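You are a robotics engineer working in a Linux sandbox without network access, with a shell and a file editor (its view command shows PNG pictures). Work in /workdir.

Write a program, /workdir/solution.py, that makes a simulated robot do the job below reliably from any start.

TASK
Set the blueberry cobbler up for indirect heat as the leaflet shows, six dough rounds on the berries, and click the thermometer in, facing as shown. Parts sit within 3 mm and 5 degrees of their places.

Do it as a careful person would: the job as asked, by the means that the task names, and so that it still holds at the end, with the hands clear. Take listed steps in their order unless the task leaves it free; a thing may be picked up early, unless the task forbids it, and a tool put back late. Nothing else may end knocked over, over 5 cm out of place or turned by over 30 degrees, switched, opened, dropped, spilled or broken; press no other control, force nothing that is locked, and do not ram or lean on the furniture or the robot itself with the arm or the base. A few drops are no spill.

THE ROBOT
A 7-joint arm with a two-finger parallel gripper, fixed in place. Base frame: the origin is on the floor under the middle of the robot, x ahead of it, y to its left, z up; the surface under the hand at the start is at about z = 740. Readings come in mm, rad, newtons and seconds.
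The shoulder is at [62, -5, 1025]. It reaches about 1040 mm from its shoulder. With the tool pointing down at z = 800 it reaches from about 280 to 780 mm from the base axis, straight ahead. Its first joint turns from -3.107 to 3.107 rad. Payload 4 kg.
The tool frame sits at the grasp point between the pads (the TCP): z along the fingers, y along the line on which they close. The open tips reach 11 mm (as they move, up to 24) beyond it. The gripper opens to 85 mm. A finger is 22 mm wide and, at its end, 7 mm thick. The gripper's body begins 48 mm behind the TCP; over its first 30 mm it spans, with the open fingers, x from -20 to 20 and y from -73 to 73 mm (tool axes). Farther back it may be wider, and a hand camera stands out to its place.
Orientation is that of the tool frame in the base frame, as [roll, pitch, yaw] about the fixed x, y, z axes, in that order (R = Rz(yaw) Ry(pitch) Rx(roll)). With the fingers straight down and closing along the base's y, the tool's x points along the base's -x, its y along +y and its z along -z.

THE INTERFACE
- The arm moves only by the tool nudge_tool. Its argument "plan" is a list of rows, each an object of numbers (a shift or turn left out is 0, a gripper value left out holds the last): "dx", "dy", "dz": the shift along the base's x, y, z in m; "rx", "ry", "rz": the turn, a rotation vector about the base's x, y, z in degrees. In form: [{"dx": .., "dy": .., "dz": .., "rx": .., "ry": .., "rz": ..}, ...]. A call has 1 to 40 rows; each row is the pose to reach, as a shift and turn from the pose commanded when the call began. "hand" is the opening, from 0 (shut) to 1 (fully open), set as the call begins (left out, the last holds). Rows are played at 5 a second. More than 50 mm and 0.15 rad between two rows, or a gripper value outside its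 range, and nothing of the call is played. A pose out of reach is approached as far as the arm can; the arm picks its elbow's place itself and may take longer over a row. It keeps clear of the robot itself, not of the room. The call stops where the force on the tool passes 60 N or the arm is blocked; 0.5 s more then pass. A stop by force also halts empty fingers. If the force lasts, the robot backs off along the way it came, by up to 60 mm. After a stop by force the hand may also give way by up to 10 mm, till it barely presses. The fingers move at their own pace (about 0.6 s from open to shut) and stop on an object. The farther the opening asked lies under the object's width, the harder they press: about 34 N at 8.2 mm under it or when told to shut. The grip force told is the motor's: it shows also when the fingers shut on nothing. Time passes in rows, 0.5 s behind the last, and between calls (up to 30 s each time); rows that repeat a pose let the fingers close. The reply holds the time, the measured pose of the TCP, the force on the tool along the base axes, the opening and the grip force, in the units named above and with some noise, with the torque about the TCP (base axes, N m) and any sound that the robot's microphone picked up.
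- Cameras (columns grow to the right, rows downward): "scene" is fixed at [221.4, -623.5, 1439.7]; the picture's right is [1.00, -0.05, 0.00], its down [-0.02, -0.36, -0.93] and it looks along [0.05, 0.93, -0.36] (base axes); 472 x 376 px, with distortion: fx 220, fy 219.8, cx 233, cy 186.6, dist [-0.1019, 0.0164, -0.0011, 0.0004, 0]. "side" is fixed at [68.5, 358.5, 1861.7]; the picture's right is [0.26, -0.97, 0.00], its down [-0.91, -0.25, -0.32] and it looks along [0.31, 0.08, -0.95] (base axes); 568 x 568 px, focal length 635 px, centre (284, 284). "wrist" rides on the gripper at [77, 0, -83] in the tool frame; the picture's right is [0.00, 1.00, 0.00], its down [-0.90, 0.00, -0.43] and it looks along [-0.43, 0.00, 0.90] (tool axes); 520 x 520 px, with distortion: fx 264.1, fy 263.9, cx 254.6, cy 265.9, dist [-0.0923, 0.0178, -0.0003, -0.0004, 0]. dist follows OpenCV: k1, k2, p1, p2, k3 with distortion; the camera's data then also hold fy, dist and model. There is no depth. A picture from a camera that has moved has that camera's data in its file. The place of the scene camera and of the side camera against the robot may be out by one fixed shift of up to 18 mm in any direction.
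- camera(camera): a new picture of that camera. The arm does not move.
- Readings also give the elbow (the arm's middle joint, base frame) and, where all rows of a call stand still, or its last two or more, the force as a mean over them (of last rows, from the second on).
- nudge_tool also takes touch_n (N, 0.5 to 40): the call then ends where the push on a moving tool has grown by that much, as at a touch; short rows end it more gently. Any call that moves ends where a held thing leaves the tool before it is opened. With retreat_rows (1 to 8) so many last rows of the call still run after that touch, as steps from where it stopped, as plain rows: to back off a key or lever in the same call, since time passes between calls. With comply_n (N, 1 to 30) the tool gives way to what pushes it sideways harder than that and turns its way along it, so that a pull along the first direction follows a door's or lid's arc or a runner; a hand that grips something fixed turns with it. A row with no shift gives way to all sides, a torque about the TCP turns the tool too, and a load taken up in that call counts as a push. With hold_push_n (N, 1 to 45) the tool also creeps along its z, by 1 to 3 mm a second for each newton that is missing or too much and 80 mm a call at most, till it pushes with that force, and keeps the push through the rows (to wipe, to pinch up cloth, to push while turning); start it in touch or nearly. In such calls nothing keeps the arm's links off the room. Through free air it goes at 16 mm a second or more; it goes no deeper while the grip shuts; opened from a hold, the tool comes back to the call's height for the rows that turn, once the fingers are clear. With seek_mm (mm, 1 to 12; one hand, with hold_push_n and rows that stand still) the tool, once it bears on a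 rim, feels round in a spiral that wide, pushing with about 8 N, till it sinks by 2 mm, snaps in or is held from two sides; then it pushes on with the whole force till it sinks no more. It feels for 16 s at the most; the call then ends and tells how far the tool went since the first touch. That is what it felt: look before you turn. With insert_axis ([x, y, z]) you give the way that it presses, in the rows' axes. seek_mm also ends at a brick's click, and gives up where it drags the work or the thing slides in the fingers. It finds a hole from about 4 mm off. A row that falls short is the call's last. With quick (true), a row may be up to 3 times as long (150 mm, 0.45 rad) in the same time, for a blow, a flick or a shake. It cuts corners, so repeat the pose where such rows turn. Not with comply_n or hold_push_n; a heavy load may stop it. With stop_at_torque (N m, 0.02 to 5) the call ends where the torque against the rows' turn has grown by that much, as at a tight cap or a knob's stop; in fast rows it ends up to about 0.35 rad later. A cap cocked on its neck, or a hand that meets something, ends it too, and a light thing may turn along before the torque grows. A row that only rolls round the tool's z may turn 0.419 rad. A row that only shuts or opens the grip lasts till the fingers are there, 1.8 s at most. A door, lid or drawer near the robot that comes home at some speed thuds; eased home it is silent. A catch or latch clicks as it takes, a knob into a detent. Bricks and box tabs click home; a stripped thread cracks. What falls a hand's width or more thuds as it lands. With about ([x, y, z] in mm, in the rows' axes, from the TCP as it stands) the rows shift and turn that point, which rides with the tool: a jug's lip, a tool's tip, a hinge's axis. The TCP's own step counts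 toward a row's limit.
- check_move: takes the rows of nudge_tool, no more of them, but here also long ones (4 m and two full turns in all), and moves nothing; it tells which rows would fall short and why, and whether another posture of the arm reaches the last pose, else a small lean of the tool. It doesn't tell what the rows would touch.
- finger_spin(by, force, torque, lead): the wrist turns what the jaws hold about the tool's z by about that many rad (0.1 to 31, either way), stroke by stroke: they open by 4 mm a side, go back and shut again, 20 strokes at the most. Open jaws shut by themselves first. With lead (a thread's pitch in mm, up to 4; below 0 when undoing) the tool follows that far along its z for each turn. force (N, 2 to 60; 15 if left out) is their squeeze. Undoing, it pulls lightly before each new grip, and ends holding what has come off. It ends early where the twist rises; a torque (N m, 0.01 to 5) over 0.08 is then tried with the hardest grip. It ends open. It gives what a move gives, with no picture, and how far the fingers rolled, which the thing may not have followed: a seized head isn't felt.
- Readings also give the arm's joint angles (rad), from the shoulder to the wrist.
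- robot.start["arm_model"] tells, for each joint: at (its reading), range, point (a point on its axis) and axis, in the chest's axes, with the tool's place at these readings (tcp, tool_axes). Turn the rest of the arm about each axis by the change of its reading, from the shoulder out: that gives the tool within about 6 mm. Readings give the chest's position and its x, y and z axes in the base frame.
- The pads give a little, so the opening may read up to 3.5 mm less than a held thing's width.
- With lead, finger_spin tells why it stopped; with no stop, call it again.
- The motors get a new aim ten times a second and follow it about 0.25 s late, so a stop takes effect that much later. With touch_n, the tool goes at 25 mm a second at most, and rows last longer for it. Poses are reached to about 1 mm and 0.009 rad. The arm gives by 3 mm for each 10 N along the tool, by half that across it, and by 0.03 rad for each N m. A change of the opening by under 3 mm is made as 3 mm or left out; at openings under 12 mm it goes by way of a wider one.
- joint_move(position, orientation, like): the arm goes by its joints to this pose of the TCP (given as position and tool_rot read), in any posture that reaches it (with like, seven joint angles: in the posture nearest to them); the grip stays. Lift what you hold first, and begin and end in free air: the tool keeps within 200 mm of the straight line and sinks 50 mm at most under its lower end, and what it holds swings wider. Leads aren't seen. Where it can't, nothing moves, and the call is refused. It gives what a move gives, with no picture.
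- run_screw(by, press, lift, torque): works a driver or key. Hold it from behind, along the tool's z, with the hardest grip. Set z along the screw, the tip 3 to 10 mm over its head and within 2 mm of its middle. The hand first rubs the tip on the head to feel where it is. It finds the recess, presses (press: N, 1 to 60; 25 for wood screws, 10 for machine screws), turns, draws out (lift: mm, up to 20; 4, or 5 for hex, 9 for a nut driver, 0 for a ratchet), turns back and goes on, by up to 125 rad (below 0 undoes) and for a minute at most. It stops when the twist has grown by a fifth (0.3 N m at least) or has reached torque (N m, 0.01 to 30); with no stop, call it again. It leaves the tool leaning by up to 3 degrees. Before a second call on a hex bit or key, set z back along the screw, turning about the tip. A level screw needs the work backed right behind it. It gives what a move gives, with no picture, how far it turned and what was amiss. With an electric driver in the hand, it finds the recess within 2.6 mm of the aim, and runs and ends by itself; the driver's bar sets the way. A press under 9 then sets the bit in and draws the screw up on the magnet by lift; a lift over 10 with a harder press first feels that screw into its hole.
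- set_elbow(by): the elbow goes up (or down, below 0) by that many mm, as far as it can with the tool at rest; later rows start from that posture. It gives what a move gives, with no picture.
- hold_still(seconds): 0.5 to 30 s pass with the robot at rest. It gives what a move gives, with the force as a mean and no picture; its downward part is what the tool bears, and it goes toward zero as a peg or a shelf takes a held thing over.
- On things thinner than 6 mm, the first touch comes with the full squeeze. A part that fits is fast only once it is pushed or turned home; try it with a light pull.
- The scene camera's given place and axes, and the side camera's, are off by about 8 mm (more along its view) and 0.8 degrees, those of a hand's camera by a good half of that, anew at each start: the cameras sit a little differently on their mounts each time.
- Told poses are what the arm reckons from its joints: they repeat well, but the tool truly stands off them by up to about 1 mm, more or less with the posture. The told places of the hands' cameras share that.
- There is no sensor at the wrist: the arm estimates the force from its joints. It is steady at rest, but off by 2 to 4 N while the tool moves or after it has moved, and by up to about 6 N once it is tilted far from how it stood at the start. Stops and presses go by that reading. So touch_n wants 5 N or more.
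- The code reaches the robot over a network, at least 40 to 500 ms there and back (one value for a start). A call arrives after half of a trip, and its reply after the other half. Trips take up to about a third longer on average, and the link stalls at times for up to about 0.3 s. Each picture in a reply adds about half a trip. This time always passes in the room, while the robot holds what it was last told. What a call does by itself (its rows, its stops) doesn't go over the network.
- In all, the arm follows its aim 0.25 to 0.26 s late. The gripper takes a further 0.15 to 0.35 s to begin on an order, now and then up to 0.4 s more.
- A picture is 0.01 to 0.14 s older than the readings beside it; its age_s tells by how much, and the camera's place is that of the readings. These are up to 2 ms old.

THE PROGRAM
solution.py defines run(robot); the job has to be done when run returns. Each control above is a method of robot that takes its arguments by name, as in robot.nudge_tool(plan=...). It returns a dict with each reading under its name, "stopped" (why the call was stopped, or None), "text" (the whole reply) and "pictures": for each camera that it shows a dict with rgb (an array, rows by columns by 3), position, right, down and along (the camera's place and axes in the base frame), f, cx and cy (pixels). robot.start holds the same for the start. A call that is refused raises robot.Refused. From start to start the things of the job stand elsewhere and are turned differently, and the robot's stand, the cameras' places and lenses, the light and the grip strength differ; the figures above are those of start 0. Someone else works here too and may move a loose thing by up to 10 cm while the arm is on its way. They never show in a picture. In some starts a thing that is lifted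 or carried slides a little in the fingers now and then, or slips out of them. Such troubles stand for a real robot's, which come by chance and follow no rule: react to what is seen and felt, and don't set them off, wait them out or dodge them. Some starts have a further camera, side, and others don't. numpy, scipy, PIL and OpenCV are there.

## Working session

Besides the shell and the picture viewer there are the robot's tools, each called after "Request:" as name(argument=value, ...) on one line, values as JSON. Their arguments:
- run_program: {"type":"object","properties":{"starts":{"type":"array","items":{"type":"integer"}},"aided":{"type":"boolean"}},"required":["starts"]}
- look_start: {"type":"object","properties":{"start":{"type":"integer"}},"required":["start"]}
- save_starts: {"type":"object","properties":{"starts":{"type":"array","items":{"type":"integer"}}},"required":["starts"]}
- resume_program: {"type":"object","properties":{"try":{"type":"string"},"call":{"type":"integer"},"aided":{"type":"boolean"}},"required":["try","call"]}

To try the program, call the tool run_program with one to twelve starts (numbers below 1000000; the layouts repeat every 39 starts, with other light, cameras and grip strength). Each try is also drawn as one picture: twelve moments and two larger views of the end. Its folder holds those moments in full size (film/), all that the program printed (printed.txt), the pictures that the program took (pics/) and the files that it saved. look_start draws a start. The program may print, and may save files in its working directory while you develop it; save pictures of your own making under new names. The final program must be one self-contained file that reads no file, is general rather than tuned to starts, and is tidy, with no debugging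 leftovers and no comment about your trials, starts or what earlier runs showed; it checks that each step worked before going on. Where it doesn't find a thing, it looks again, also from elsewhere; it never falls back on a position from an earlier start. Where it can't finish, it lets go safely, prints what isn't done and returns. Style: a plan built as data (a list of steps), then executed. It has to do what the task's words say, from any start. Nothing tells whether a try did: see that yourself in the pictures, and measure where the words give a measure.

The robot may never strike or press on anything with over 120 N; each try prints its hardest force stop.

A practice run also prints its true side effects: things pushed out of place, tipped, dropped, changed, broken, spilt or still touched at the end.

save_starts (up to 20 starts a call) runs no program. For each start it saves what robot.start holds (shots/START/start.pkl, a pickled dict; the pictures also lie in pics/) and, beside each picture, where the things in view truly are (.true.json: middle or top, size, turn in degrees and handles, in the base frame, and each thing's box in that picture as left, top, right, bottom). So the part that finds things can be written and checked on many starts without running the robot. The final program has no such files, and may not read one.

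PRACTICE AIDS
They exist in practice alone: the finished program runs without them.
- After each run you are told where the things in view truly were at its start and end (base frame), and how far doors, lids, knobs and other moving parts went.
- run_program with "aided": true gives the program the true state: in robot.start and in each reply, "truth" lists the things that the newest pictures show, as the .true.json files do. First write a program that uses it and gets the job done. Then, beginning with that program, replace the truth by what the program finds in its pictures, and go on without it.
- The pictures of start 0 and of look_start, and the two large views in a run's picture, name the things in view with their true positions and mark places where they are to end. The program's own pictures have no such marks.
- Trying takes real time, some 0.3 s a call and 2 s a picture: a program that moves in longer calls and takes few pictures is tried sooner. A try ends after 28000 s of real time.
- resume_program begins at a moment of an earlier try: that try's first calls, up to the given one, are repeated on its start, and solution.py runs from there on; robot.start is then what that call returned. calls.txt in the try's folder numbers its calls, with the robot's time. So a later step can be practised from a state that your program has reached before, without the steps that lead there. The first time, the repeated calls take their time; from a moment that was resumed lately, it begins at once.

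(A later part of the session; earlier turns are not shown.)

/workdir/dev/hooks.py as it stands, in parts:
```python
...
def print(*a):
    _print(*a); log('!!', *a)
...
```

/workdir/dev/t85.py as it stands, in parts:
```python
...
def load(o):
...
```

```bash
cd /workdir; sed -n 330,620p src/p7_job.py; cat src/p8_plan.py; cat dev/hooks.py
```

```text
            grips = STEEP_GRIPS + EDGE_GRIPS + UNDERSIDE_GRIPS if thing.steep() else grips
            goals = tipped(thing, self.free_places(thing)[:40], (0, 18, 36, 90, 100, 180))
        thing.fallen = True
        self.put(self.take(thing, shots, grips, goals))

    def let_go(self):
        """After trouble: puts back what is still held, or else sets it down where it is."""
        with suppress(*MISHAPS):
            if self.hold is not None:
                self.feel_hold()
                self.put(self.hold.thing.origin)
        with suppress(Trouble):
            if self.hold is not None:
                self.arm.follow([shift(z=self.table + 5 - self.hold.thing.pose[2, 3]) @ self.arm.pose], 40, touch_n=8)
                self.release()

    # ------------------------------------------------------------------------------------------------ the stack

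    def places_of(self, thing):
        """Where a thing belongs: going by the grate, and going by the part that bears it."""
        by_grate = self.grate.pose @ shift(*STACK + (*thing.spot, thing.part.levels[-1]))
        if thing.name not in BEARERS:
            return by_grate, by_grate
        bearer, = self.all_of(BEARERS[thing.name])
        by_bearer = level(bearer.turned_like(by_grate)) @ shift(*thing.spot)
        by_bearer[2, 3] = by_grate[2, 3]
        return by_grate, blend(by_grate, by_bearer, .75 if bearer.part is TRIVET_PART else 1)

    def inspect(self):
        """Measures the grate and what is on top of it from straight above, and returns the things that are seen."""
        stacked = [thing for thing in self.things
                   if thing.spot is not None and gap(thing.pose, self.places_of(thing)[0])[0] < 30]
        covers = [(thing.pose, (92, 64, 50)) for thing in stacked if thing.part is DISH_PART]
        centre = apply(self.grate.pose, STACK + GRATE_TOP * UP)
        shot = self.view(centre, 300, wrap(yaw(self.front()) + 90 - bearing(centre)))
        frame = GRATE._replace(edges=GRATE.edges[:1]) if stacked else GRATE
        grate = fit(frame, [shot], self.grate.pose, FLAT, 5., covers)
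        log("  grate", grate.support, gap(grate.pose, self.grate.pose))  #dev
        if grate.support < GRATE_PART.sure:
            grate = fit_grate(frame, [shot], place(self.grate.pose), 120, FLAT)
            if grate.support < GRATE_PART.sure + .2:
                raise Trouble("the grate doesn't show clearly")
        before, self.grate.pose = self.grate.pose, level(Thing(GRATE_PART, grate.pose).turned_like(self.grate.pose))
        if gap(before, self.grate.pose)[0] > 2.5:
            for thing in stacked:
                thing.pose = self.grate.pose @ inverse(before) @ thing.pose
        seen, highest = [], max((thing.part.levels[-1] for thing in stacked), default=0)
        for thing in stacked:
            if thing.part.levels[-1] < highest and thing.part is not DISH_PART:
                continue
            guess = shift(z=self.table + thing.part.levels[-1] - thing.pose[2, 3]) @ level(thing.pose)
            sighting = fit(ROUND, [shot], guess, FLAT * NO_SPIN) if thing.small else self.sight(thing, [shot], guess)
            if sighting.support > thing.part.sure - .1:
                thing.pose = sighting.pose
                seen.append(thing)
            dev_inspect(self, thing, sighting)  #dev
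        return seen

    def bearer_has_stayed(self, thing):
        """Measures the part beneath a large thing by what shows of it. It may have been dragged."""
        if thing.name not in SHOWS_BENEATH:
            return True
        bearer, = self.all_of(BEARERS[thing.name])
        shape, spot, slant = SHOWS_BENEATH[thing.name]
        pose = bearer.turned_like(self.front())
        target = apply(pose, spot)
        shot = self.view(target, 260, wrap(yaw(pose) + 90 - bearing(target)), slant)
        guesses = [pose @ shift(x, y) for x in range(-12, 13, 4) for y in (-4, 0, 4)]
        moved, unmoved = (best_fit(shape, [shot], starts, FLAT, 3.) for starts in (guesses, [pose]))
        seen = moved if moved.support > unmoved.support + .04 else unmoved
        if seen.support > .68:
            bearer.pose = seen.pose
        log("  #%d beneath" % DEV["n"], bearer.name, seen.support, place(inverse(pose) @ seen.pose)[:2], "miss", self.miss(bearer), true_of(bearer, seen.pose), "before", true_of(bearer, pose))  #dev
        return self.miss(bearer) < 2.8

    def miss(self, thing):
        """How far a thing is off its places at worst. The dish may be 1 mm more off where the outer rounds lie."""
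        misses = []
        for goal in self.places_of(thing):
            pose = thing.turned_like(goal)
            if abs(pose[2, 3] - goal[2, 3]) > 4 or gap(pose, goal)[1] > 4 and not thing.small:
                return np.inf
            misses.append(np.hypot(*(place(pose) - place(goal))[:2]))
            if thing.part is DISH_PART:
                misses += [np.hypot(*(apply(pose, spot) - apply(goal, spot))[:2]) - 1
                           for spot in product((-56, 56), (-28, 28), [0])]
        return max(misses)

    def stack(self, part, spot=(0, 0)):
        """Puts a part in its place on the grate, and corrects it till it is seen to sit well."""
        thing = next((thing for thing in self.all_of(part) if thing.spot == spot), None)
        if thing is None:
            thing = max((thing for thing in self.all_of(part) if thing.spot is None), key=self.elbow_room)
            thing.spot = spot
        trim = np.zeros(3)
        for limit in LIMITS - STRICTER.get(thing.name, 0):
            shots = self.lying_flat(thing)
            goal = blend(*self.places_of(thing), .5)
            recoil = shift(y=DISH_RECOIL if part is DISH_PART else 0)
            goals = [shift(*trim) @ goal @ spin @ recoil for spin in thing.spins()]
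            try:
                self.put(self.take(thing, shots, part.grips, goals))
            except NoGrip:
                if self.miss(thing) > TOLERANCE + DOUBT:
                    raise
                print(f"A {thing.name} stays about {self.miss(thing):.1f} mm off its place: no grip fits there.")
                return
            dev_drag(self, thing)  #dev
            if thing not in self.inspect():
                continue
            if not self.bearer_has_stayed(thing):
                self.take_off(thing, self.locate(thing))
                continue
            miss = self.miss(thing)
            if limit < miss < 4:
                trim[:2] += (place(blend(*self.places_of(thing), .5)) - place(thing.pose))[:2] / 2
            if miss < limit and thing.fallen and part is ROUND_PART:
                self.locate(thing)
            if miss < limit and not thing.steep():
                return
        raise Trouble(f"the {thing.name} doesn't come to sit in its place")

    def add_round(self, spot):
        """Puts a round in its place. Where another leaves the fingers no room, that one is laid aside for the while."""
        try:
            self.stack(ROUND_PART, spot)
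        except NoGrip:
            thing, *others = sorted(self.all_of(ROUND_PART), key=lambda thing: thing.spot != spot)
            ends = thing.pose, self.places_of(thing)[0]
            gaps = [(gap(other.pose, end)[0], other) for other in others for end in ends]
            apart, other = min(gaps, key=itemgetter(0))
            if apart > 70:
                raise
            self.lay_aside(other, self.locate(other))
            self.stack(ROUND_PART, spot)
            if other.spot is not None:
                self.stack(ROUND_PART, other.spot)

    def take_off(self, thing, shots):
        """Lays a thing aside. A large one may have moved its bearer, which is then put right."""
        self.lay_aside(thing, shots)
        for bearer in [] if thing.small else self.all_of(BEARERS.get(thing.name)):
            if bearer not in self.inspect() or self.miss(bearer) > LIMITS[0]:
                self.stack(bearer.part)

    def lying_flat(self, thing):
        """Finds a thing, lays it flat if it leans too far, and returns the shots."""
        for _ in range(5):
            shots = self.locate(thing)
            if not thing.steep():
                return shots
            self.take_off(thing, shots)
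        raise Trouble(f"the {thing.name} doesn't come to lie flat")

    def elbow_room(self, thing):
        others = [solid for other in self.things if other is not thing and other.part is not BOARD_PART
                  for solid in other.solids()]
        return clearances(thing.top(), others, 100.).min()

    # ------------------------------------------------------------------------------------------------ the thermometer

    def clear_parts(self):
        """Takes the thermometer away where it leans on a part that is to be lifted."""
        thing, = self.all_of(THERMOMETER_PART)
        parts = [solid for other in self.things if other.part.grips and not other.small for solid in other.solids()]
        if tilt(thing.pose) > 15 and clearances(surface(thing.solids(), 8), parts).min() < 8:
            self.lay_aside(thing, self.locate(thing))

    def in_socket(self, angle):
        """The thermometer standing loosely in the socket, its top side facing this way from the grate's x."""
        return self.grate.pose @ shift(*SOCKET_PLACE + STANDING_HEIGHT * UP) @ turn("z", angle) @ UPRIGHT

    def turn_to_front(self, standing):
        """The easiest way to turn the standing thermometer's dial to the front: how easy, the grip and the turn."""
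        spin = yaw(self.grate.pose) + (-90 if self.dial_up else 90) - heading(standing[:3, 2])
        options = []
        for grip, total in product(FACE_GRIPS, both_ways(spin)):
            poses = [about(place(standing), turn("z", angle)) @ standing for angle in np.linspace(0, total, 19)]
            slack = min(.3, ease(backed(standing @ grip.tool, 50)), *(ease(pose @ grip.tool) for pose in poses))
            options.append((slack - grip.cost / 2 - abs(total) / 2000, grip, poses))
        return max(options, key=itemgetter(0))

    def standing_goals(self):
        return [pose for pose in map(self.in_socket, range(0, 360, 10)) if self.turn_to_front(pose)[0] > -.15]

    def stand_thermometer(self, thing):
        """Takes the lying thermometer by its rim and stands its peg in the socket, and returns how it stands."""
        goals, shots = self.standing_goals(), self.locate(thing)
        try:
            goal = self.take(thing, shots, STANDING_GRIPS, goals, 3.5)
        except NoGrip:
            self.lay_aside(thing, shots)
            goal = self.take(thing, self.locate(thing), STANDING_GRIPS, goals)
        shot = self.carry(shift(z=24) @ goal)
        self.dial_up = shows_print(shot, thing.pose)
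        if self.turn_to_front(goal)[0] < -.15:
            raise Trouble("the thermometer's other side is up")
        expected = self.grate.pose @ shift(*SOCKET_PLACE)
        socket = fit(SOCKET, [shot], expected, vec(2, 2, .01, .01, .01, .01))
        log("  socket", socket.support, place(socket.pose) - place(expected), self.dial_up)  #dev
        if socket.support > .5:
            goal = shift(*(place(socket.pose) - place(expected)) / 2) @ goal
        for aside in (0, 0), (0, 0), (0, 3), (0, -3), (3, 0), (-3, 0), (0, 6), (0, -6):
            aim = goal @ shift(0, *aside) @ inverse(self.hold.offset)
            self.line_up(shift(z=15) @ aim)
            self.arm.follow([aim], 12, touch_n=7)
            log("  touch", place(self.arm.pose) - place(aim), self.arm.reply["wrist_force"])  #dev
            if self.arm.pose[2, 3] < aim[2, 3] + 7.5:
                spiral = [turn("z", angle) @ shift(.5 + angle / 720, 0, 5 - angle / 90) for angle in range(0, 721, 60)]
                self.arm.follow([shift(*place(step)) @ aim for step in spiral] + [shift(z=-3) @ aim], 10)
                log("  worked in", place(self.arm.pose) - place(aim), self.arm.reply["wrist_force"])  #dev
            self.see_hold()
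            tip = apply(thing.pose, (55, 0, 0)) - apply(goal, (STANDING_HEIGHT, 0, 0))
            log("  tip", tip, tilt(thing.pose @ inverse(UPRIGHT)))  #dev
            if np.hypot(*tip[:2]) < 6 and tip[2] < -7 and tilt(thing.pose @ inverse(UPRIGHT)) < 12:
                self.release()
                return goal
            self.arm.go(shift(z=20) @ self.arm.pose, speed=60)
            self.see_hold()
        raise Trouble("the thermometer doesn't go into the socket")

    def press(self, depth, force):
        """Pushes straight down step by step till it clicks, by `depth` and with `force` at most. Each step makes up
        for how the arm gives way sideways. Where it goes hard, the thermometer is rocked in the socket."""
        start, mouth = self.arm.pose, apply(self.grate.pose, SOCKET_PLACE - 4 * UP)
        for count in range(30):
            clicked, sunk = self.arm.clicked, start[2, 3] - self.arm.pose[2, 3]
            lower = shift(z=-sunk - (1.5 if clicked else 2)) @ start
            hard = self.arm.reply["wrist_force"][2] > 22 and not clicked and count % 2
            rocking = [about(mouth, turn(turn("z", angle)[:3, 0], 2.5)) @ lower for angle in range(0, 361, 45) if hard]
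            self.arm.nudge([lower, *rocking, lower])
            log("  press", self.arm.pose[2, 3] - self.table, (place(self.arm.pose) - place(start))[:2], self.arm.reply["wrist_force"], bool(hard))  #dev
            if clicked or self.arm.reply["stopped"] or self.arm.reply["wrist_force"][2] > force or sunk > depth:
                return

    def poke(self, grip):
        """Presses on the standing thermometer with the shut fingers."""
        self.arm.set_opening(0)
        on_top = shift(z=16) @ self.standing @ grip.tool
        self.travel(shift(z=25) @ on_top)
        if not self.arm.follow([shift(z=-10) @ on_top], 20, touch_n=8):
            self.press(14, 52)
        self.arm.go(shift(z=60) @ self.arm.pose)

    def click_in(self):
        """Stands the thermometer in the socket, turns its dial to the front and presses it home."""
        thing, = self.all_of(THERMOMETER_PART)
        if self.standing is None:
            self.standing = self.stand_thermometer(thing)
            self.arm.clicked = False
        thing.pose = self.standing
        _, grip, poses = self.turn_to_front(self.standing)
        self.hover(thing, grip)
        try:
            self.close_on(thing, grip)
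        except Trouble:
            thing.pose = shift(*place(self.standing))
            self.locate(thing)
            self.standing = None
            raise
        self.arm.go(*[pose @ grip.tool for pose in poses])
        self.standing = poses[-1]
        self.press(11, 36)
        self.release()
        thing.pose = self.standing
        if not self.arm.clicked:
            self.poke(grip)
        if not self.arm.clicked:
            raise Trouble("the thermometer doesn't click in")

    def look_over(self):
        """Checks the filled dish, and puts right a dough round that has been pushed aside."""
        seen = self.inspect()
        for thing in self.all_of(ROUND_PART):
            if thing not in seen or self.miss(thing) > LIMITS[2]:
                self.add_round(thing.spot)

    def check_dish(self):
        dish, = self.all_of(DISH_PART)
        if dish not in self.inspect() or self.miss(dish) > TOLERANCE + DOUBT:
            raise Trouble("the filled dish doesn't show in its place")


# ---------------------------------------------------------------------------------------------------- the plan

Step = namedtuple("Step", "aim action arguments", defaults=((),))
PLAN = [
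    Step("finding the grate and the parts", Job.survey),
    Step("freeing the parts to be lifted", Job.clear_parts),
    Step("the heat shield on the grate", Job.stack, (SHIELD_PART,)),
    Step("the trivet in the shield", Job.stack, (TRIVET_PART,)),
    Step("the dish on the trivet", Job.stack, (DISH_PART,)),
    *[Step(f"the {row} {column} dough round", Job.add_round, ((x, y),))
      for row, y in (("front", -28), ("back", 28)) for column, x in (("middle", 0), ("left", -56), ("right", 56))],
    Step("a look over the six rounds", Job.look_over),
    Step("the thermometer clicked in, facing the front", Job.click_in),
    Step("the last look over the rounds", Job.look_over),
    Step("the dish still in its place", Job.check_dish),
]
ATTEMPTS = 8


def carry_out(job, step):
    """Tries a step till it works, and tells whether it did."""
    for _ in range(ATTEMPTS):
        try:
            step.action(job, *step.arguments)
            return True
        except MISHAPS as trouble:
            print(f"Trouble with {step.aim}: {trouble}.")
            if not isinstance(trouble, Trouble): log("!! BUG", __import__("traceback").format_exc())  #dev
            job.let_go()
    return False


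def run(robot):
    job = Job(robot)
    plan = dev_start(job, PLAN)  #dev
    for number, step in enumerate(PLAN):
        if step not in plan: continue  #dev
        dev_step(job, step)  #dev
        if not carry_out(job, step):
            print("Not done: " + "; ".join(step.aim for step in PLAN[number:]) + ".")
            return
    dev_step(job, None)  #dev
    print("Done.")


# ---- dev hooks
import pickle, time, os
np.set_printoptions(precision=1, suppress=True, linewidth=250)
DEV = dict(n=0, truth=[], arm=None, log=None)
RESUME = None
def fmt(v):
    if isinstance(v, (float, np.floating)): return '%.2f' % v
    if isinstance(v, (tuple, list)): return '(' + ' '.join(fmt(x) for x in v) + ')'
    return str(v)
def log(*a):
    if DEV['log'] is None: DEV['log'] = open('log.txt', 'a')
    DEV['log'].write(' '.join(fmt(x) for x in a) + '\n'); DEV['log'].flush()
_print = print
def print(*a):
    _print(*a); log('!!', *a)
def dev_shot(arm, reply, shot):
    DEV['n'] += 1; DEV['truth'] = reply.get('truth') or []
    pic = dict(reply['pictures']['wrist']); pic['rgb'] = cv2.imencode('.png', pic['rgb'])[1]
    with open('shots.pkl', 'ab') as f: pickle.dump(dict(n=DEV['n'], pic=pic, opening=arm.opening, mount=arm.mount, truth=DEV['truth'], tool=arm.pose, t=arm.reply['time_s']), f)
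def dev_nudge(arm, poses, options):
    if arm.reply['elbow'][2] < 1080 and gap(poses[0], poses[-1])[0] > 30: log('    elbow', arm.reply['elbow'], arm.joints)
    r = arm.reply; heard = [l for l in r['text'].splitlines() if l.startswith('heard')]
    if r['stopped'] or heard or 'out of reach' in r['text']:
        log('    nudge', r['time_s'], str(r['stopped'])[:50], heard, 'reach!' * ('out of reach' in r['text']), gap(arm.pose, poses[-1]), r['wrist_force'], r['opening'], r['gripper_force'])
def true_of(thing, pose):
    key = {'heat shield': 'shield', 'dough round': 'round', 'grate': 'baking', 'block': 'stand'}.get(thing.name, thing.name)
    mid = apply(pose, {'thermometer': (15.5, 0, 0), 'leaflet': (0, 96, 132), 'grate': (0, 0, 17), 'dough round': (0, 0, 0)}.get(thing.name, (0, 0, thing.part.shape.size[2] / 2)))
    L = [t for t in DEV['truth'] if key in t['name']]
    if not L: return ''
    t = min(L, key=lambda t: np.linalg.norm(mid - t['centre']))
    return 'err %s yaw %.1f truetilt %s' % (mid - t['centre'], 0 if thing.name == 'dough round' else wrap(2 * (yaw(pose) - t['yaw'] - 90 * (thing.name == 'thermometer'))) / 2, t['tilt'])
def dev_truth(tag, thing):
    log('  #%d' % DEV['n'], tag, thing.name, place(thing.pose), 'tilt %.1f' % tilt(thing.pose), true_of(thing, thing.pose))
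def dev_seek(thing, sightings):
    log('    seek', thing.name, sorted([s.support for s in sightings])[::-1][:6])
def dev_hold(job, before, seen):
    h = job.hold
    log('  #%d' % DEV['n'], 'hold', seen, job.arm.opening, job.arm.reply['gripper_force'], true_of(h.thing, h.thing.pose))
    with open('holds.pkl', 'ab') as f: pickle.dump(dict(n=DEV['n'], kind='hold', name=h.thing.name, expected=job.arm.pose @ before, seen=h.thing.pose), f)
def dev_extra(job, kind):
    job.arm.shoot(); h = job.hold
    log('  #%d' % DEV['n'], kind, true_of(h.thing, job.arm.pose @ h.offset))
    with open('holds.pkl', 'ab') as f: pickle.dump(dict(n=DEV['n'], kind=kind, name=h.thing.name, expected=job.arm.pose @ h.offset, grate=job.grate.pose), f)
def dev_inspect(job, thing, sighting):
    DEV.setdefault('seen', {}); key = (thing.name, thing.spot); m = job.miss(thing)
    if abs(DEV['seen'].get(key, -9) - m) < .5 and sighting.support > thing.part.sure: return
    DEV['seen'][key] = m
    log('  #%d' % DEV['n'], 'sits', thing.name, thing.spot, sighting.support, 'miss', job.miss(thing), (place(thing.pose) - place(job.places_of(thing)[0]))[:2], true_of(thing, sighting.pose))
PARTS = {p.shape.name: p for p in (GRATE_PART, SHIELD_PART, TRIVET_PART, DISH_PART, ROUND_PART, THERMOMETER_PART, BOARD_PART, BLOCK_PART, LEAFLET_PART)}
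def dev_step(job, step):
    log('==', step and step.aim, 't', job.arm.reply['time_s'])
    state = dict(aim=step and step.aim, t=job.arm.reply['time_s'], mount=job.arm.mount, table=job.table, area=job.area, walls=[tuple(w) for w in job.walls], things=[(t.name, t.pose, t.spot) for t in job.things])
    with open('states.pkl', 'ab') as f: pickle.dump(state, f)
def dev_start(job, plan):
    if RESUME is None: return plan
    s = pickle.loads(RESUME); job.arm.mount = s['mount']; job.table = s['table']; job.area = s['area'].reshape(-1, 2); job.walls = [Solid(*w) for w in s['walls']]
    for n, pose, spot in s['things']:
        t = Thing(PARTS[n], pose); t.spot = spot; t.home = pose; job.things.append(t)
    job.grate = job.things[0]
    return plan[[p.aim for p in plan].index(s['aim']):]
DROPS = {}
def dev_drag(job, thing):
    if DROPS.get('drag') and thing.part is DISH_PART and not DEV.get('dragged'):
        DEV['dragged'] = 1; tv, = job.all_of(TRIVET_PART); P = tv.turned_like(job.front()); job.arm.set_opening(0)
        s = 1 if job.grate.pose[0, 3] % 2 < 1 else -1
        tool = lambda x: P @ pads(hand(90, 12), (s * x, -52, 22), 0)
        job.travel(shift(z=70) @ tool(122)); job.arm.go(tool(122), speed=50); job.arm.follow([tool(111.5)], 10)
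        job.arm.go(tool(124), shift(z=70) @ tool(124), speed=50); log('  DRAG')
def dev_drop(job, way):
    """DROPS: name -> how many of its carries are cut short by opening the fingers."""
    h = job.hold; arm = job.arm
    rng = DEV.setdefault('rng', np.random.default_rng(int(abs(job.grate.pose[0, 3]) * 1000) + DROPS.get('seed', 0)))
    done = DEV.setdefault('dropped', set())
    if id(h.thing) in done or rng.random() > DROPS.get(h.thing.name, 0): return
    done.add(id(h.thing)); k = int(rng.integers(2, 25))
    if not (arm.follow(way[:1]) and arm.follow(way[1:k + 1])): return job.see_hold()
    arm.nudge([blend(way[k - 1], way[k], 1 + min(1, 7 / (1e-6 + gap(way[k - 1], way[k])[1])))], hand=min(arm.opening + 14, 85) / FULL_OPENING)
    arm.nudge([arm.pose] * 3, hand=min(arm.opening + 6, 85) / FULL_OPENING)
    log('  DROP', h.thing.name, k, place(arm.pose @ h.offset) - (0, 0, job.table))
    job.give_up_hold()
```

```bash
cd /workdir; cat dev/lib.py; ls shots | tr '\n' ' '; cat > dev/t120.py <<'E'
import pickle, glob, numpy as np
np.set_printoptions(precision=2, suppress=True, linewidth=200)
for n in sorted(int(p.split('/')[-1]) for p in glob.glob('shots/*')):
    s = pickle.load(open(f'shots/{n}/start.pkl','rb'))
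    P = s['pictures']
    print(n, np.round(s['position']), np.array(s['joint angles']), np.round(s['elbow']), {k: np.round(v['position']).astype(int).tolist() for k, v in P.items() if k!='wrist'})
E
python3 dev/t120.py
```

```text
import pickle,glob,sys,time,os
exec(''.join(open(f).read() for f in sorted(glob.glob('/workdir/src/p[12]*.py'))))
np.set_printoptions(precision=2,suppress=True,linewidth=200)
def oldmount(x): return twist(np.r_[x[:3],np.degrees(x[3:]/100)])
def dataset(f,mount=None):
    d=pickle.load(open(f,'rb')); S={k:Shot(v['pic'],85.2,mount) for k,v in d.items()}; T={}
    for v in d.values():
        for t in v['truth']: T[(t['name'],tuple(t['centre']))]=t
    return S,list(T.values())
FILES=sorted(glob.glob('/workdir/runs/01[45]_*/data.pkl'))
def tr(T,n): return [t for t in T if n in t['name']]
def tpose(t,z=740): return shift(*t['centre'][:2],z)@turn('z',t['yaw'])
def show(shot,items,size=480,S=4,gain=1.,pad=12,matches=True,text=''):
    im=cv2.resize(np.clip(255*(shot.rgb/255)**(1/gain),0,255).astype('u1'),None,fx=S,fy=S,interpolation=cv2.INTER_CUBIC); U=[]
    for shape,pose in items:
        for e in (shape.edges(apply(inverse(pose),shot.eye)) if callable(shape.edges) else shape.edges): U.append(shot.project(apply(pose,e.points)))
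    U=(np.vstack(U)+.5)*S-.5; lo=np.clip(U.min(0)-pad*S,0,500*S).astype(int); hi=np.clip(U.max(0)+pad*S,20*S,520*S).astype(int); hi=np.maximum(hi,lo+20)
    im=im[lo[1]:hi[1],lo[0]:hi[0]]; k=size/max(im.shape[:2]); im=cv2.resize(im,None,fx=k,fy=k,interpolation=cv2.INTER_AREA)
    for u in (U-lo)*k: cv2.circle(im,tuple(int(c*16) for c in np.clip(u,-9999,9999)),14,(255,0,0),-1,cv2.LINE_AA,4)
    o=np.zeros((size,size,3),'u1'); o[:im.shape[0],:im.shape[1]]=im[:size,:size]; cv2.putText(o,text,(3,14),0,.5,(255,0,255),1); return o
def sheet(ims,n,f='/workdir/dev/v2.png'):
    ims=list(ims)
    while len(ims)%n: ims.append(ims[0]*0)
    cv2.imwrite(f,np.vstack([np.hstack(ims[i:i+n]) for i in range(0,len(ims),n)])[...,::-1])
_M={}
def calibrated(f):
    p='/workdir/dev/mounts.pkl'; M=pickle.load(open(p,'rb')) if os.path.exists(p) else {}
    if f not in M:
        S,T=dataset(f); M[f]=find_mount([s for k,s in S.items() if k[0] in 'gz' or k in ('s0','s1','s2','start')]); pickle.dump(M,open(p,'wb'))
    return dataset(f,M[f])
def stream(f):
    out=[]; f=open(f,'rb')
    while True:
        try: out.append(pickle.load(f))
        except EOFError: return out
def shots_of(run):
    D=stream(f'/workdir/runs/{run}/shots.pkl'); mount=D[-1]['mount']; S={}
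    for d in D:
        pic=dict(d['pic']); pic['rgb']=cv2.imdecode(pic['rgb'],1)
        s=Shot(pic,d['opening'],mount); s.truth=d['truth']; s.arm=d['tool']; s.t=d['t']; S[d['n']]=s
    return S
SHAPES={s.name:s for s in (GRATE,SHIELD,TRIVET,DISH,ROUND,THERMOMETER)}
def terr(shot,name,pose):
    key={'heat shield':'shield','dough round':'round','grate':'baking'}.get(name,name)
    mid=apply(pose,{'thermometer':(15.5,0,0),'grate':(0,0,17),'dough round':(0,0,0)}.get(name,(0,0,SHAPES[name].size[2]/2)))
    L=[t for t in shot.truth if key in t['name']]
    if not L: return None
    t=min(L,key=lambda t:np.linalg.norm(mid-t['centre']))
    return np.r_[mid-t['centre'], 0 if name=='dough round' else wrap(2*(yaw(pose)-t['yaw']))/2, tilt(pose), t['tilt']].round(1)
0 1 10 11 12 13 14 15 16 17 18 19 2 20 21 22 23 24 25 26 27 28 29 3 30 31 32 33 34 35 36 37 38 4 5 6 7 8 9 0 [ 464.  284. 1051.] [ 0.44  0.47 -0.28  1.25  0.12  1.44  2.43] [ 231.   75. 1402.] {'scene': [221, -624, 1440], 'side': [68, 358, 1862]}
1 [  65.  464. 1026.] [1.56 0.39 0.   1.44 0.   1.32 1.59] [  67.  159. 1414.] {'scene': [394, 646, 1262], 'side': [236, 471, 1917]}
2 [   7.  460. 1045.] [ 1.68  0.38 -0.01  1.39  0.    1.37  1.46] [  49.  154. 1416.] {'scene': [405, -478, 1433], 'side': [253, 337, 1861]}
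3 [ 519. -157. 1014.] [ 0.1   0.5   0.71  1.4  -0.33  1.36 -2.53] [ 265.   15. 1392.] {'scene': [57, -638, 1429], 'side': [472, -397, 1938]}
4 [ 216.  406. 1075.] [ 1.19  0.3  -0.01  1.41  0.    1.44  1.94] [ 110.  113. 1427.] {'scene': [400, -628, 1431], 'side': [309, 51, 1893]}
5 [226. 401. 997.] [ 1.09  0.34 -0.13  1.6   0.05  1.19  1.92] [ 131.  122. 1421.] {'scene': [392, 641, 1264], 'side': [474, 375, 1833]}
6 [ 423.  181. 1076.] [ 0.04  0.28 -0.57  1.48  0.15  1.43  2.53] [ 171.   -2. 1431.] {'scene': [396, -632, 1428], 'side': [186, -70, 1848]}
7 [ 465. -281. 1039.] [-0.3   0.47  0.51  1.31 -0.23  1.42 -2.35] [ 243.  -64. 1398.] {'scene': [223, -640, 1424], 'side': [385, -571, 1912]}
8 [ 143.  441. 1033.] [ 1.38  0.35  0.    1.47 -0.    1.32  1.76] [  92.  141. 1420.] {'scene': [228, -475, 1280], 'side': [151, 627, 1845]}
9 [ 460.  -16. 1051.] [ 2.17 -0.77  1.41  1.61  0.76  1.65  2.4 ] [ 233. -232. 1330.] {'scene': [69, 638, 1276], 'side': [169, 648, 1846]}
10 [ 275.  368. 1087.] [ 1.04  0.27  0.    1.41 -0.    1.46  2.1 ] [ 122.   95. 1430.] {'scene': [396, 496, 1422], 'side': [174, 551, 1794]}
11 [ 390. -252. 1019.] [-0.41  0.28  0.33  1.62 -0.1   1.25 -2.39] [ 168.  -53. 1428.] {'scene': [227, -640, 1424], 'side': [830, -28, 1846]}
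12 [ 336.  314. 1003.] [ 0.83  0.3  -0.02  1.64  0.01  1.2   2.29] [ 148.   88. 1427.] {'scene': [224, 641, 1423], 'side': [62, 396, 1907]}
13 [ 190. -419. 1055.] [-1.26  0.31  0.02  1.45 -0.01  1.38 -1.86] [  94. -125. 1425.] {'scene': [401, 473, 1281], 'side': [514, 42, 2254]}
14 [ 473.   30. 1059.] [ 2.32 -0.73  1.5   1.55  0.72  1.64  2.36] [ 254. -194. 1344.] {'scene': [219, -636, 1269], 'side': [532, -120, 1909]}
15 [ 307. -342. 1036.] [-0.94  0.29  0.01  1.55 -0.    1.31 -2.19] [ 126.  -99. 1428.] {'scene': [56, -494, 1263], 'side': [531, -23, 1876]}
16 [ 491.  -40. 1034.] [-0.86  0.86 -1.66  1.49  0.87  1.68  2.43] [ 258. -247. 1303.] {'scene': [62, -632, 1272], 'side': [568, 339, 1881]}
17 [ 499. -102. 1029.] [ 0.33  0.43  0.85  1.5  -0.33  1.36 -2.6 ] [ 232.   51. 1405.] {'scene': [394, -639, 1424], 'side': [115, -95, 1897]}
18 [ 311.  338. 1092.] [ 0.91  0.26 -0.03  1.41  0.01  1.48  2.21] [ 131.   82. 1431.] {'scene': [70, 644, 1430], 'side': [-6, 312, 2119]}
19 [ 460.    0. 1087.] [ 2.23 -0.74  1.38  1.51  0.74  1.74  2.39] [ 239. -216. 1339.] {'scene': [230, 491, 1425], 'side': [259, 398, 1910]}
20 [ 482.   88. 1040.] [-0.49  0.52 -1.12  1.49  0.47  1.43  2.5 ] [ 237. -104. 1392.] {'scene': [238, -488, 1432], 'side': [779, -132, 1866]}
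21 [ 515. -173.  989.] [ 0.08  0.53  0.73  1.45 -0.36  1.29 -2.47] [ 276.   11. 1386.] {'scene': [235, 484, 1431], 'side': [428, 395, 1786]}
22 [ 62. 456. 986.] [ 1.53  0.4  -0.04  1.55  0.02  1.19  1.56] [  72.  164. 1412.] {'scene': [402, -629, 1271], 'side': [139, 648, 1855]}
23 [ 459.  290. 1017.] [ 0.47  0.48 -0.25  1.34  0.12  1.34  2.42] [ 234.   83. 1399.] {'scene': [224, -624, 1280], 'side': [441, 345, 1905]}
24 [ 225. -452.  996.] [-1.22  0.45  0.    1.44 -0.    1.25 -1.92] [ 117. -173. 1404.] {'scene': [398, -644, 1422], 'side': [472, 99, 1822]}
25 [ 300. -363.  989.] [-0.98  0.35  0.01  1.61 -0.01  1.18 -2.15] [ 136. -124. 1420.] {'scene': [407, 477, 1435], 'side': [839, -94, 1846]}
26 [ 458. -293. 1066.] [-0.35  0.46  0.5   1.23 -0.22  1.5  -2.33] [ 237.  -70. 1400.] {'scene': [225, -643, 1423], 'side': [491, -111, 1896]}
27 [ 497.   85. 1067.] [-0.45  0.53 -1.09  1.37  0.46  1.51  2.54] [ 242.  -99. 1391.] {'scene': [68, 638, 1271], 'side': [342, 489, 1836]}
28 [ 343. -306. 1054.] [-0.83  0.26 -0.    1.52  0.    1.35 -2.31] [ 130.  -85. 1431.] {'scene': [61, -642, 1425], 'side': [665, -44, 1878]}
29 [ 362.  254. 1074.] [ 0.51  0.21 -0.23  1.53  0.05  1.4   2.39] [ 139.   38. 1436.] {'scene': [407, -630, 1431], 'side': [44, 638, 2252]}
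30 [ 170. -438. 1056.] [-1.31  0.35  0.03  1.4  -0.01  1.4  -1.8 ] [  92. -139. 1421.] {'scene': [227, 628, 1433], 'side': [479, 29, 1846]}
31 [ 259. -380. 1038.] [-1.07  0.3   0.02  1.52 -0.01  1.32 -2.04] [ 114. -112. 1427.] {'scene': [399, 477, 1274], 'side': [609, -131, 1856]}
32 [ 484. -154. 1012.] [ 0.15  0.42  0.75  1.53 -0.29  1.3  -2.51] [ 236.   19. 1407.] {'scene': [393, 634, 1428], 'side': [727, -434, 1871]}
33 [ 355.  292. 1016.] [ 0.72  0.29 -0.07  1.62  0.02  1.24  2.34] [ 153.   75. 1428.] {'scene': [229, 642, 1424], 'side': [435, 482, 2305]}
34 [ 104.  448. 1015.] [ 1.48  0.36  0.02  1.51 -0.01  1.26  1.68] [  78.  148. 1418.] {'scene': [222, 494, 1262], 'side': [61, 437, 1846]}
35 [ 240.  413. 1054.] [ 1.15  0.34 -0.01  1.41  0.    1.39  1.98] [ 123.  127. 1421.] {'scene': [405, -479, 1432], 'side': [466, 260, 1846]}
36 [ 439. -320.  987.] [-0.57  0.49  0.21  1.41 -0.1   1.25 -2.35] [ 225. -112. 1395.] {'scene': [405, 476, 1276], 'side': [731, -82, 1860]}
37 [ 466.   15. 1048.] [ 2.25 -0.72  1.5   1.6   0.72  1.59  2.38] [ 241. -205. 1345.] {'scene': [62, -643, 1425], 'side': [604, 4, 1861]}
38 [ 446.  113. 1017.] [-0.28  0.35 -0.77  1.64  0.25  1.26  2.61] [ 192.  -45. 1422.] {'scene': [232, 642, 1265], 'side': [104, 525, 1837]}
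```

```bash
cd /workdir; cat runs/068/printed.txt 2>/dev/null | cut -c1-700 | head -40; ls runs/068 runs/068/*| head -60
```

```text
ls: cannot access 'runs/068/*': No such file or directory
```

```bash
cd /workdir; ls -d runs/068*; d=$(ls -d runs/068*|head -1); cat $d/printed.txt | cut -c1-600 | head -24; ls $d $d/film $d/pics | head -60; cat $d/calls.txt | head
```

```text
runs/068_start174
start [ -27.  417. 1065.] [ 1.6  0.3 -0.2  1.5  0.1  1.4  1.3] [61.0, 120.1, 1428.1]
goal [ 175.  430. 1132.] [ 1.3  0.   0.   1.7  0.   1.  -0. ]
  -> 'time_s: 1.7\nposition: [-9.4, 424.6, 1068.1]\ntool_rot: [3.103, -0.004, 2.986]\nwrist_force: [0.3, 0.0, -0.8]\nft_torque: [-0.03, -0.12, -0.14]\nopening: 85.2\ngripper_force: 0.1\njoint angles: [1.588, 0.272, -0.199, 1.475, 0.063, 1.363, 1.197]\nelbow: [64.1, 112.0, 1430.1]\nchest position: [-0.1, -0.0, 1024.7]\nchest axes: [[1.0, 0.0, 0.0], [0.0, 1.0, 0.0], [0.0, 0.0, 1.0]]\nstops so far: 1\nstopped: the arm was blocked (arm ne'
!! the arm didn't get where it was sent
goal [ 175.  430. 1132.] [ 1.3  0.   0.   1.7  0.   1.  -0. ]
  -> 'time_s: 3.3\nposition: [-2.9, 427.5, 1069.7]\ntool_rot: [3.087, -0.015, 2.911]\nwrist_force: [0.6, -1.8, -1.5]\nft_torque: [0.23, 0.04, -0.07]\nopening: 85.2\ngripper_force: 0.1\njoint angles: [1.576, 0.262, -0.188, 1.485, 0.056, 1.344, 1.143]\nelbow: [65.2, 107.0, 1432.0]\nthe forearm leant on something, up to 14 N\nchest position: [-0.1, -0.0, 1024.7]\nchest axes: [[1.0, 0.0, 0.0], [0.0, 1.0, 0.0], [0.0, 0.0, 1.0]]\nstops so f'
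!! the arm didn't get where it was sent
goal [ 175.  430. 1132.] [ 1.3  0.   0.   1.7  0.   1.  -0. ]
  -> 'time_s: 4.9\nposition: [5.8, 426.9, 1070.8]\ntool_rot: [3.086, -0.021, 2.831]\nwrist_force: [-1.2, -2.1, 0.6]\nft_torque: [0.4, -0.24, -0.06]\nopening: 85.2\ngripper_force: 0.0\njoint angles: [1.564, 0.253, -0.176, 1.491, 0.052, 1.342, 1.086]\nelbow: [66.1, 104.2, 1432.0]\nthe forearm leant on something, up to 15 N\nchest position: [-0.1, -0.0, 1024.7]\nchest axes: [[1.0, 0.0, 0.0], [0.0, 1.0, 0.0], [0.0, 0.0, 1.0]]\nstops so fa'
!! the arm didn't get where it was sent
goal [ 175.  430. 1132.] [ 1.3  0.   0.   1.7  0.   1.  -0. ]
  -> 'time_s: 6.4\nposition: [13.1, 428.4, 1072.3]\ntool_rot: [3.077, -0.028, 2.77]\nwrist_force: [-0.6, -1.5, 0.0]\nft_torque: [0.24, -0.05, -0.07]\nopening: 85.2\ngripper_force: 0.0\njoint angles: [1.553, 0.244, -0.166, 1.496, 0.049, 1.333, 1.045]\nelbow: [67.0, 100.9, 1433.0]\nthe forearm leant on something, up to 20 N\nchest position: [-0.1, -0.0, 1024.7]\nchest axes: [[1.0, 0.0, 0.0], [0.0, 1.0, 0.0], [0.0, 0.0, 1.0]]\nstops so f'
!! the arm didn't get where it was sent
goal [ 175.  430. 1132.] [ 1.3  0.   0.   1.7  0.   1.  -0. ]
  -> 'time_s: 7.9\nposition: [18.4, 429.6, 1073.6]\ntool_rot: [3.068, -0.035, 2.719]\nwrist_force: [-1.8, -1.2, 1.0]\nft_torque: [0.26, -0.37, -0.04]\nopening: 85.2\ngripper_force: 0.0\njoint angles: [1.546, 0.239, -0.159, 1.501, 0.047, 1.325, 1.009]\nelbow: [68.3, 98.0, 1434.0]\nthe forearm leant on something, up to 22 N\nchest position: [-0.1, -0.0, 1024.7]\nchest axes: [[1.0, 0.0, 0.0], [0.0, 1.0, 0.0], [0.0, 0.0, 1.0]]\nstops so f'
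!! the arm didn't get where it was sent
goal [ 175.  430. 1132.] [ 1.3  0.   0.   1.7  0.   1.  -0. ]
  -> 'time_s: 9.4\nposition: [24.8, 431.6, 1074.2]\ntool_rot: [3.057, -0.047, 2.655]\nwrist_force: [0.3, -3.2, -1.7]\nft_torque: [0.55, 0.06, -0.18]\nopening: 85.2\ngripper_force: 0.1\njoint angles: [1.536, 0.23, -0.15, 1.51, 0.044, 1.307, 0.962]\nelbow: [69.1, 95.0, 1435.1]\nthe forearm leant on something, up to 21 N\nchest position: [-0.1, -0.0, 1024.7]\nchest axes: [[1.0, 0.0, 0.0], [0.0, 1.0, 0.0], [0.0, 0.0, 1.0]]\nstops so far: '
!! the arm didn't get where it was sent
goal [ 175.  430. 1132.] [ 1.3  0.   0.   1.7  0.   1.  -0. ]
  -> 'time_s: 11.1\nposition: [36.2, 433.7, 1076.9]\ntool_rot: [3.044, -0.071, 2.55]\nwrist_force: [-0.2, -1.8, 1.1]\nft_torque: [0.24, -0.07, 0.08]\nopening: 85.2\ngripper_force: 0.0\njoint angles: [1.518, 0.215, -0.134, 1.525, 0.033, 1.285, 0.892]\nelbow: [70.3, 88.1, 1436.0]\nthe forearm leant on something, up to 14 N\nchest position: [-0.1, -0.0, 1024.7]\nchest axes: [[1.0, 0.0, 0.0], [0.0, 1.0, 0.0], [0.0, 0.0, 1.0]]\nstops so fa'
!! the arm didn't get where it was sent
goal [ 175.  430. 1132.] [ 1.3  0.   0.   1.7  0.   1.  -0. ]
  -> 'time_s: 14.7\nposition: [175.2, 429.5, 1132.2]\ntool_rot: [3.138, -0.44, 1.311]\nwrist_force: [0.3, -1.3, -0.9]\nft_torque: [0.16, 0.04, 0.05]\nopening: 85.2\ngripper_force: 0.1\njoint angles: [1.353, 0.0, 0.045, 1.677, 0.002, 1.025, 0.003]\nelbow: [65.1, -0.8, 1446.0]\nthe forearm leant on something, up to 14 N\nchest position: [-0.1, -0.0, 1024.7]\nchest axes: [[1.0, 0.0, 0.0], [0.0, 1.0, 0.0], [0.0, 0.0, 1.0]]\nstops so far: '
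runs/068_start174:
calls.txt
film
film.png
log.txt
pics
printed.txt
shots.pkl
solution.py

runs/068_start174/film:
00_0s.png
01_0s.png
02_6s.png
03_6s.png
04_6s.png
05_6s.png
06_15s.png
07_15s.png
08_15s.png
09_15s.png
10_15s.png
11_15s.png

runs/068_start174/pics:
000_scene.json
000_scene.png
000_side.json
000_side.png
000_wrist.json
000_wrist.png
011_wrist.json
011_wrist.png
1 1.7 s joint_move
2 3.3 s joint_move
3 4.9 s joint_move
4 6.4 s joint_move
5 7.9 s joint_move
6 9.4 s joint_move
7 11.1 s joint_move
8 14.7 s joint_move
9 15.0 s camera
```

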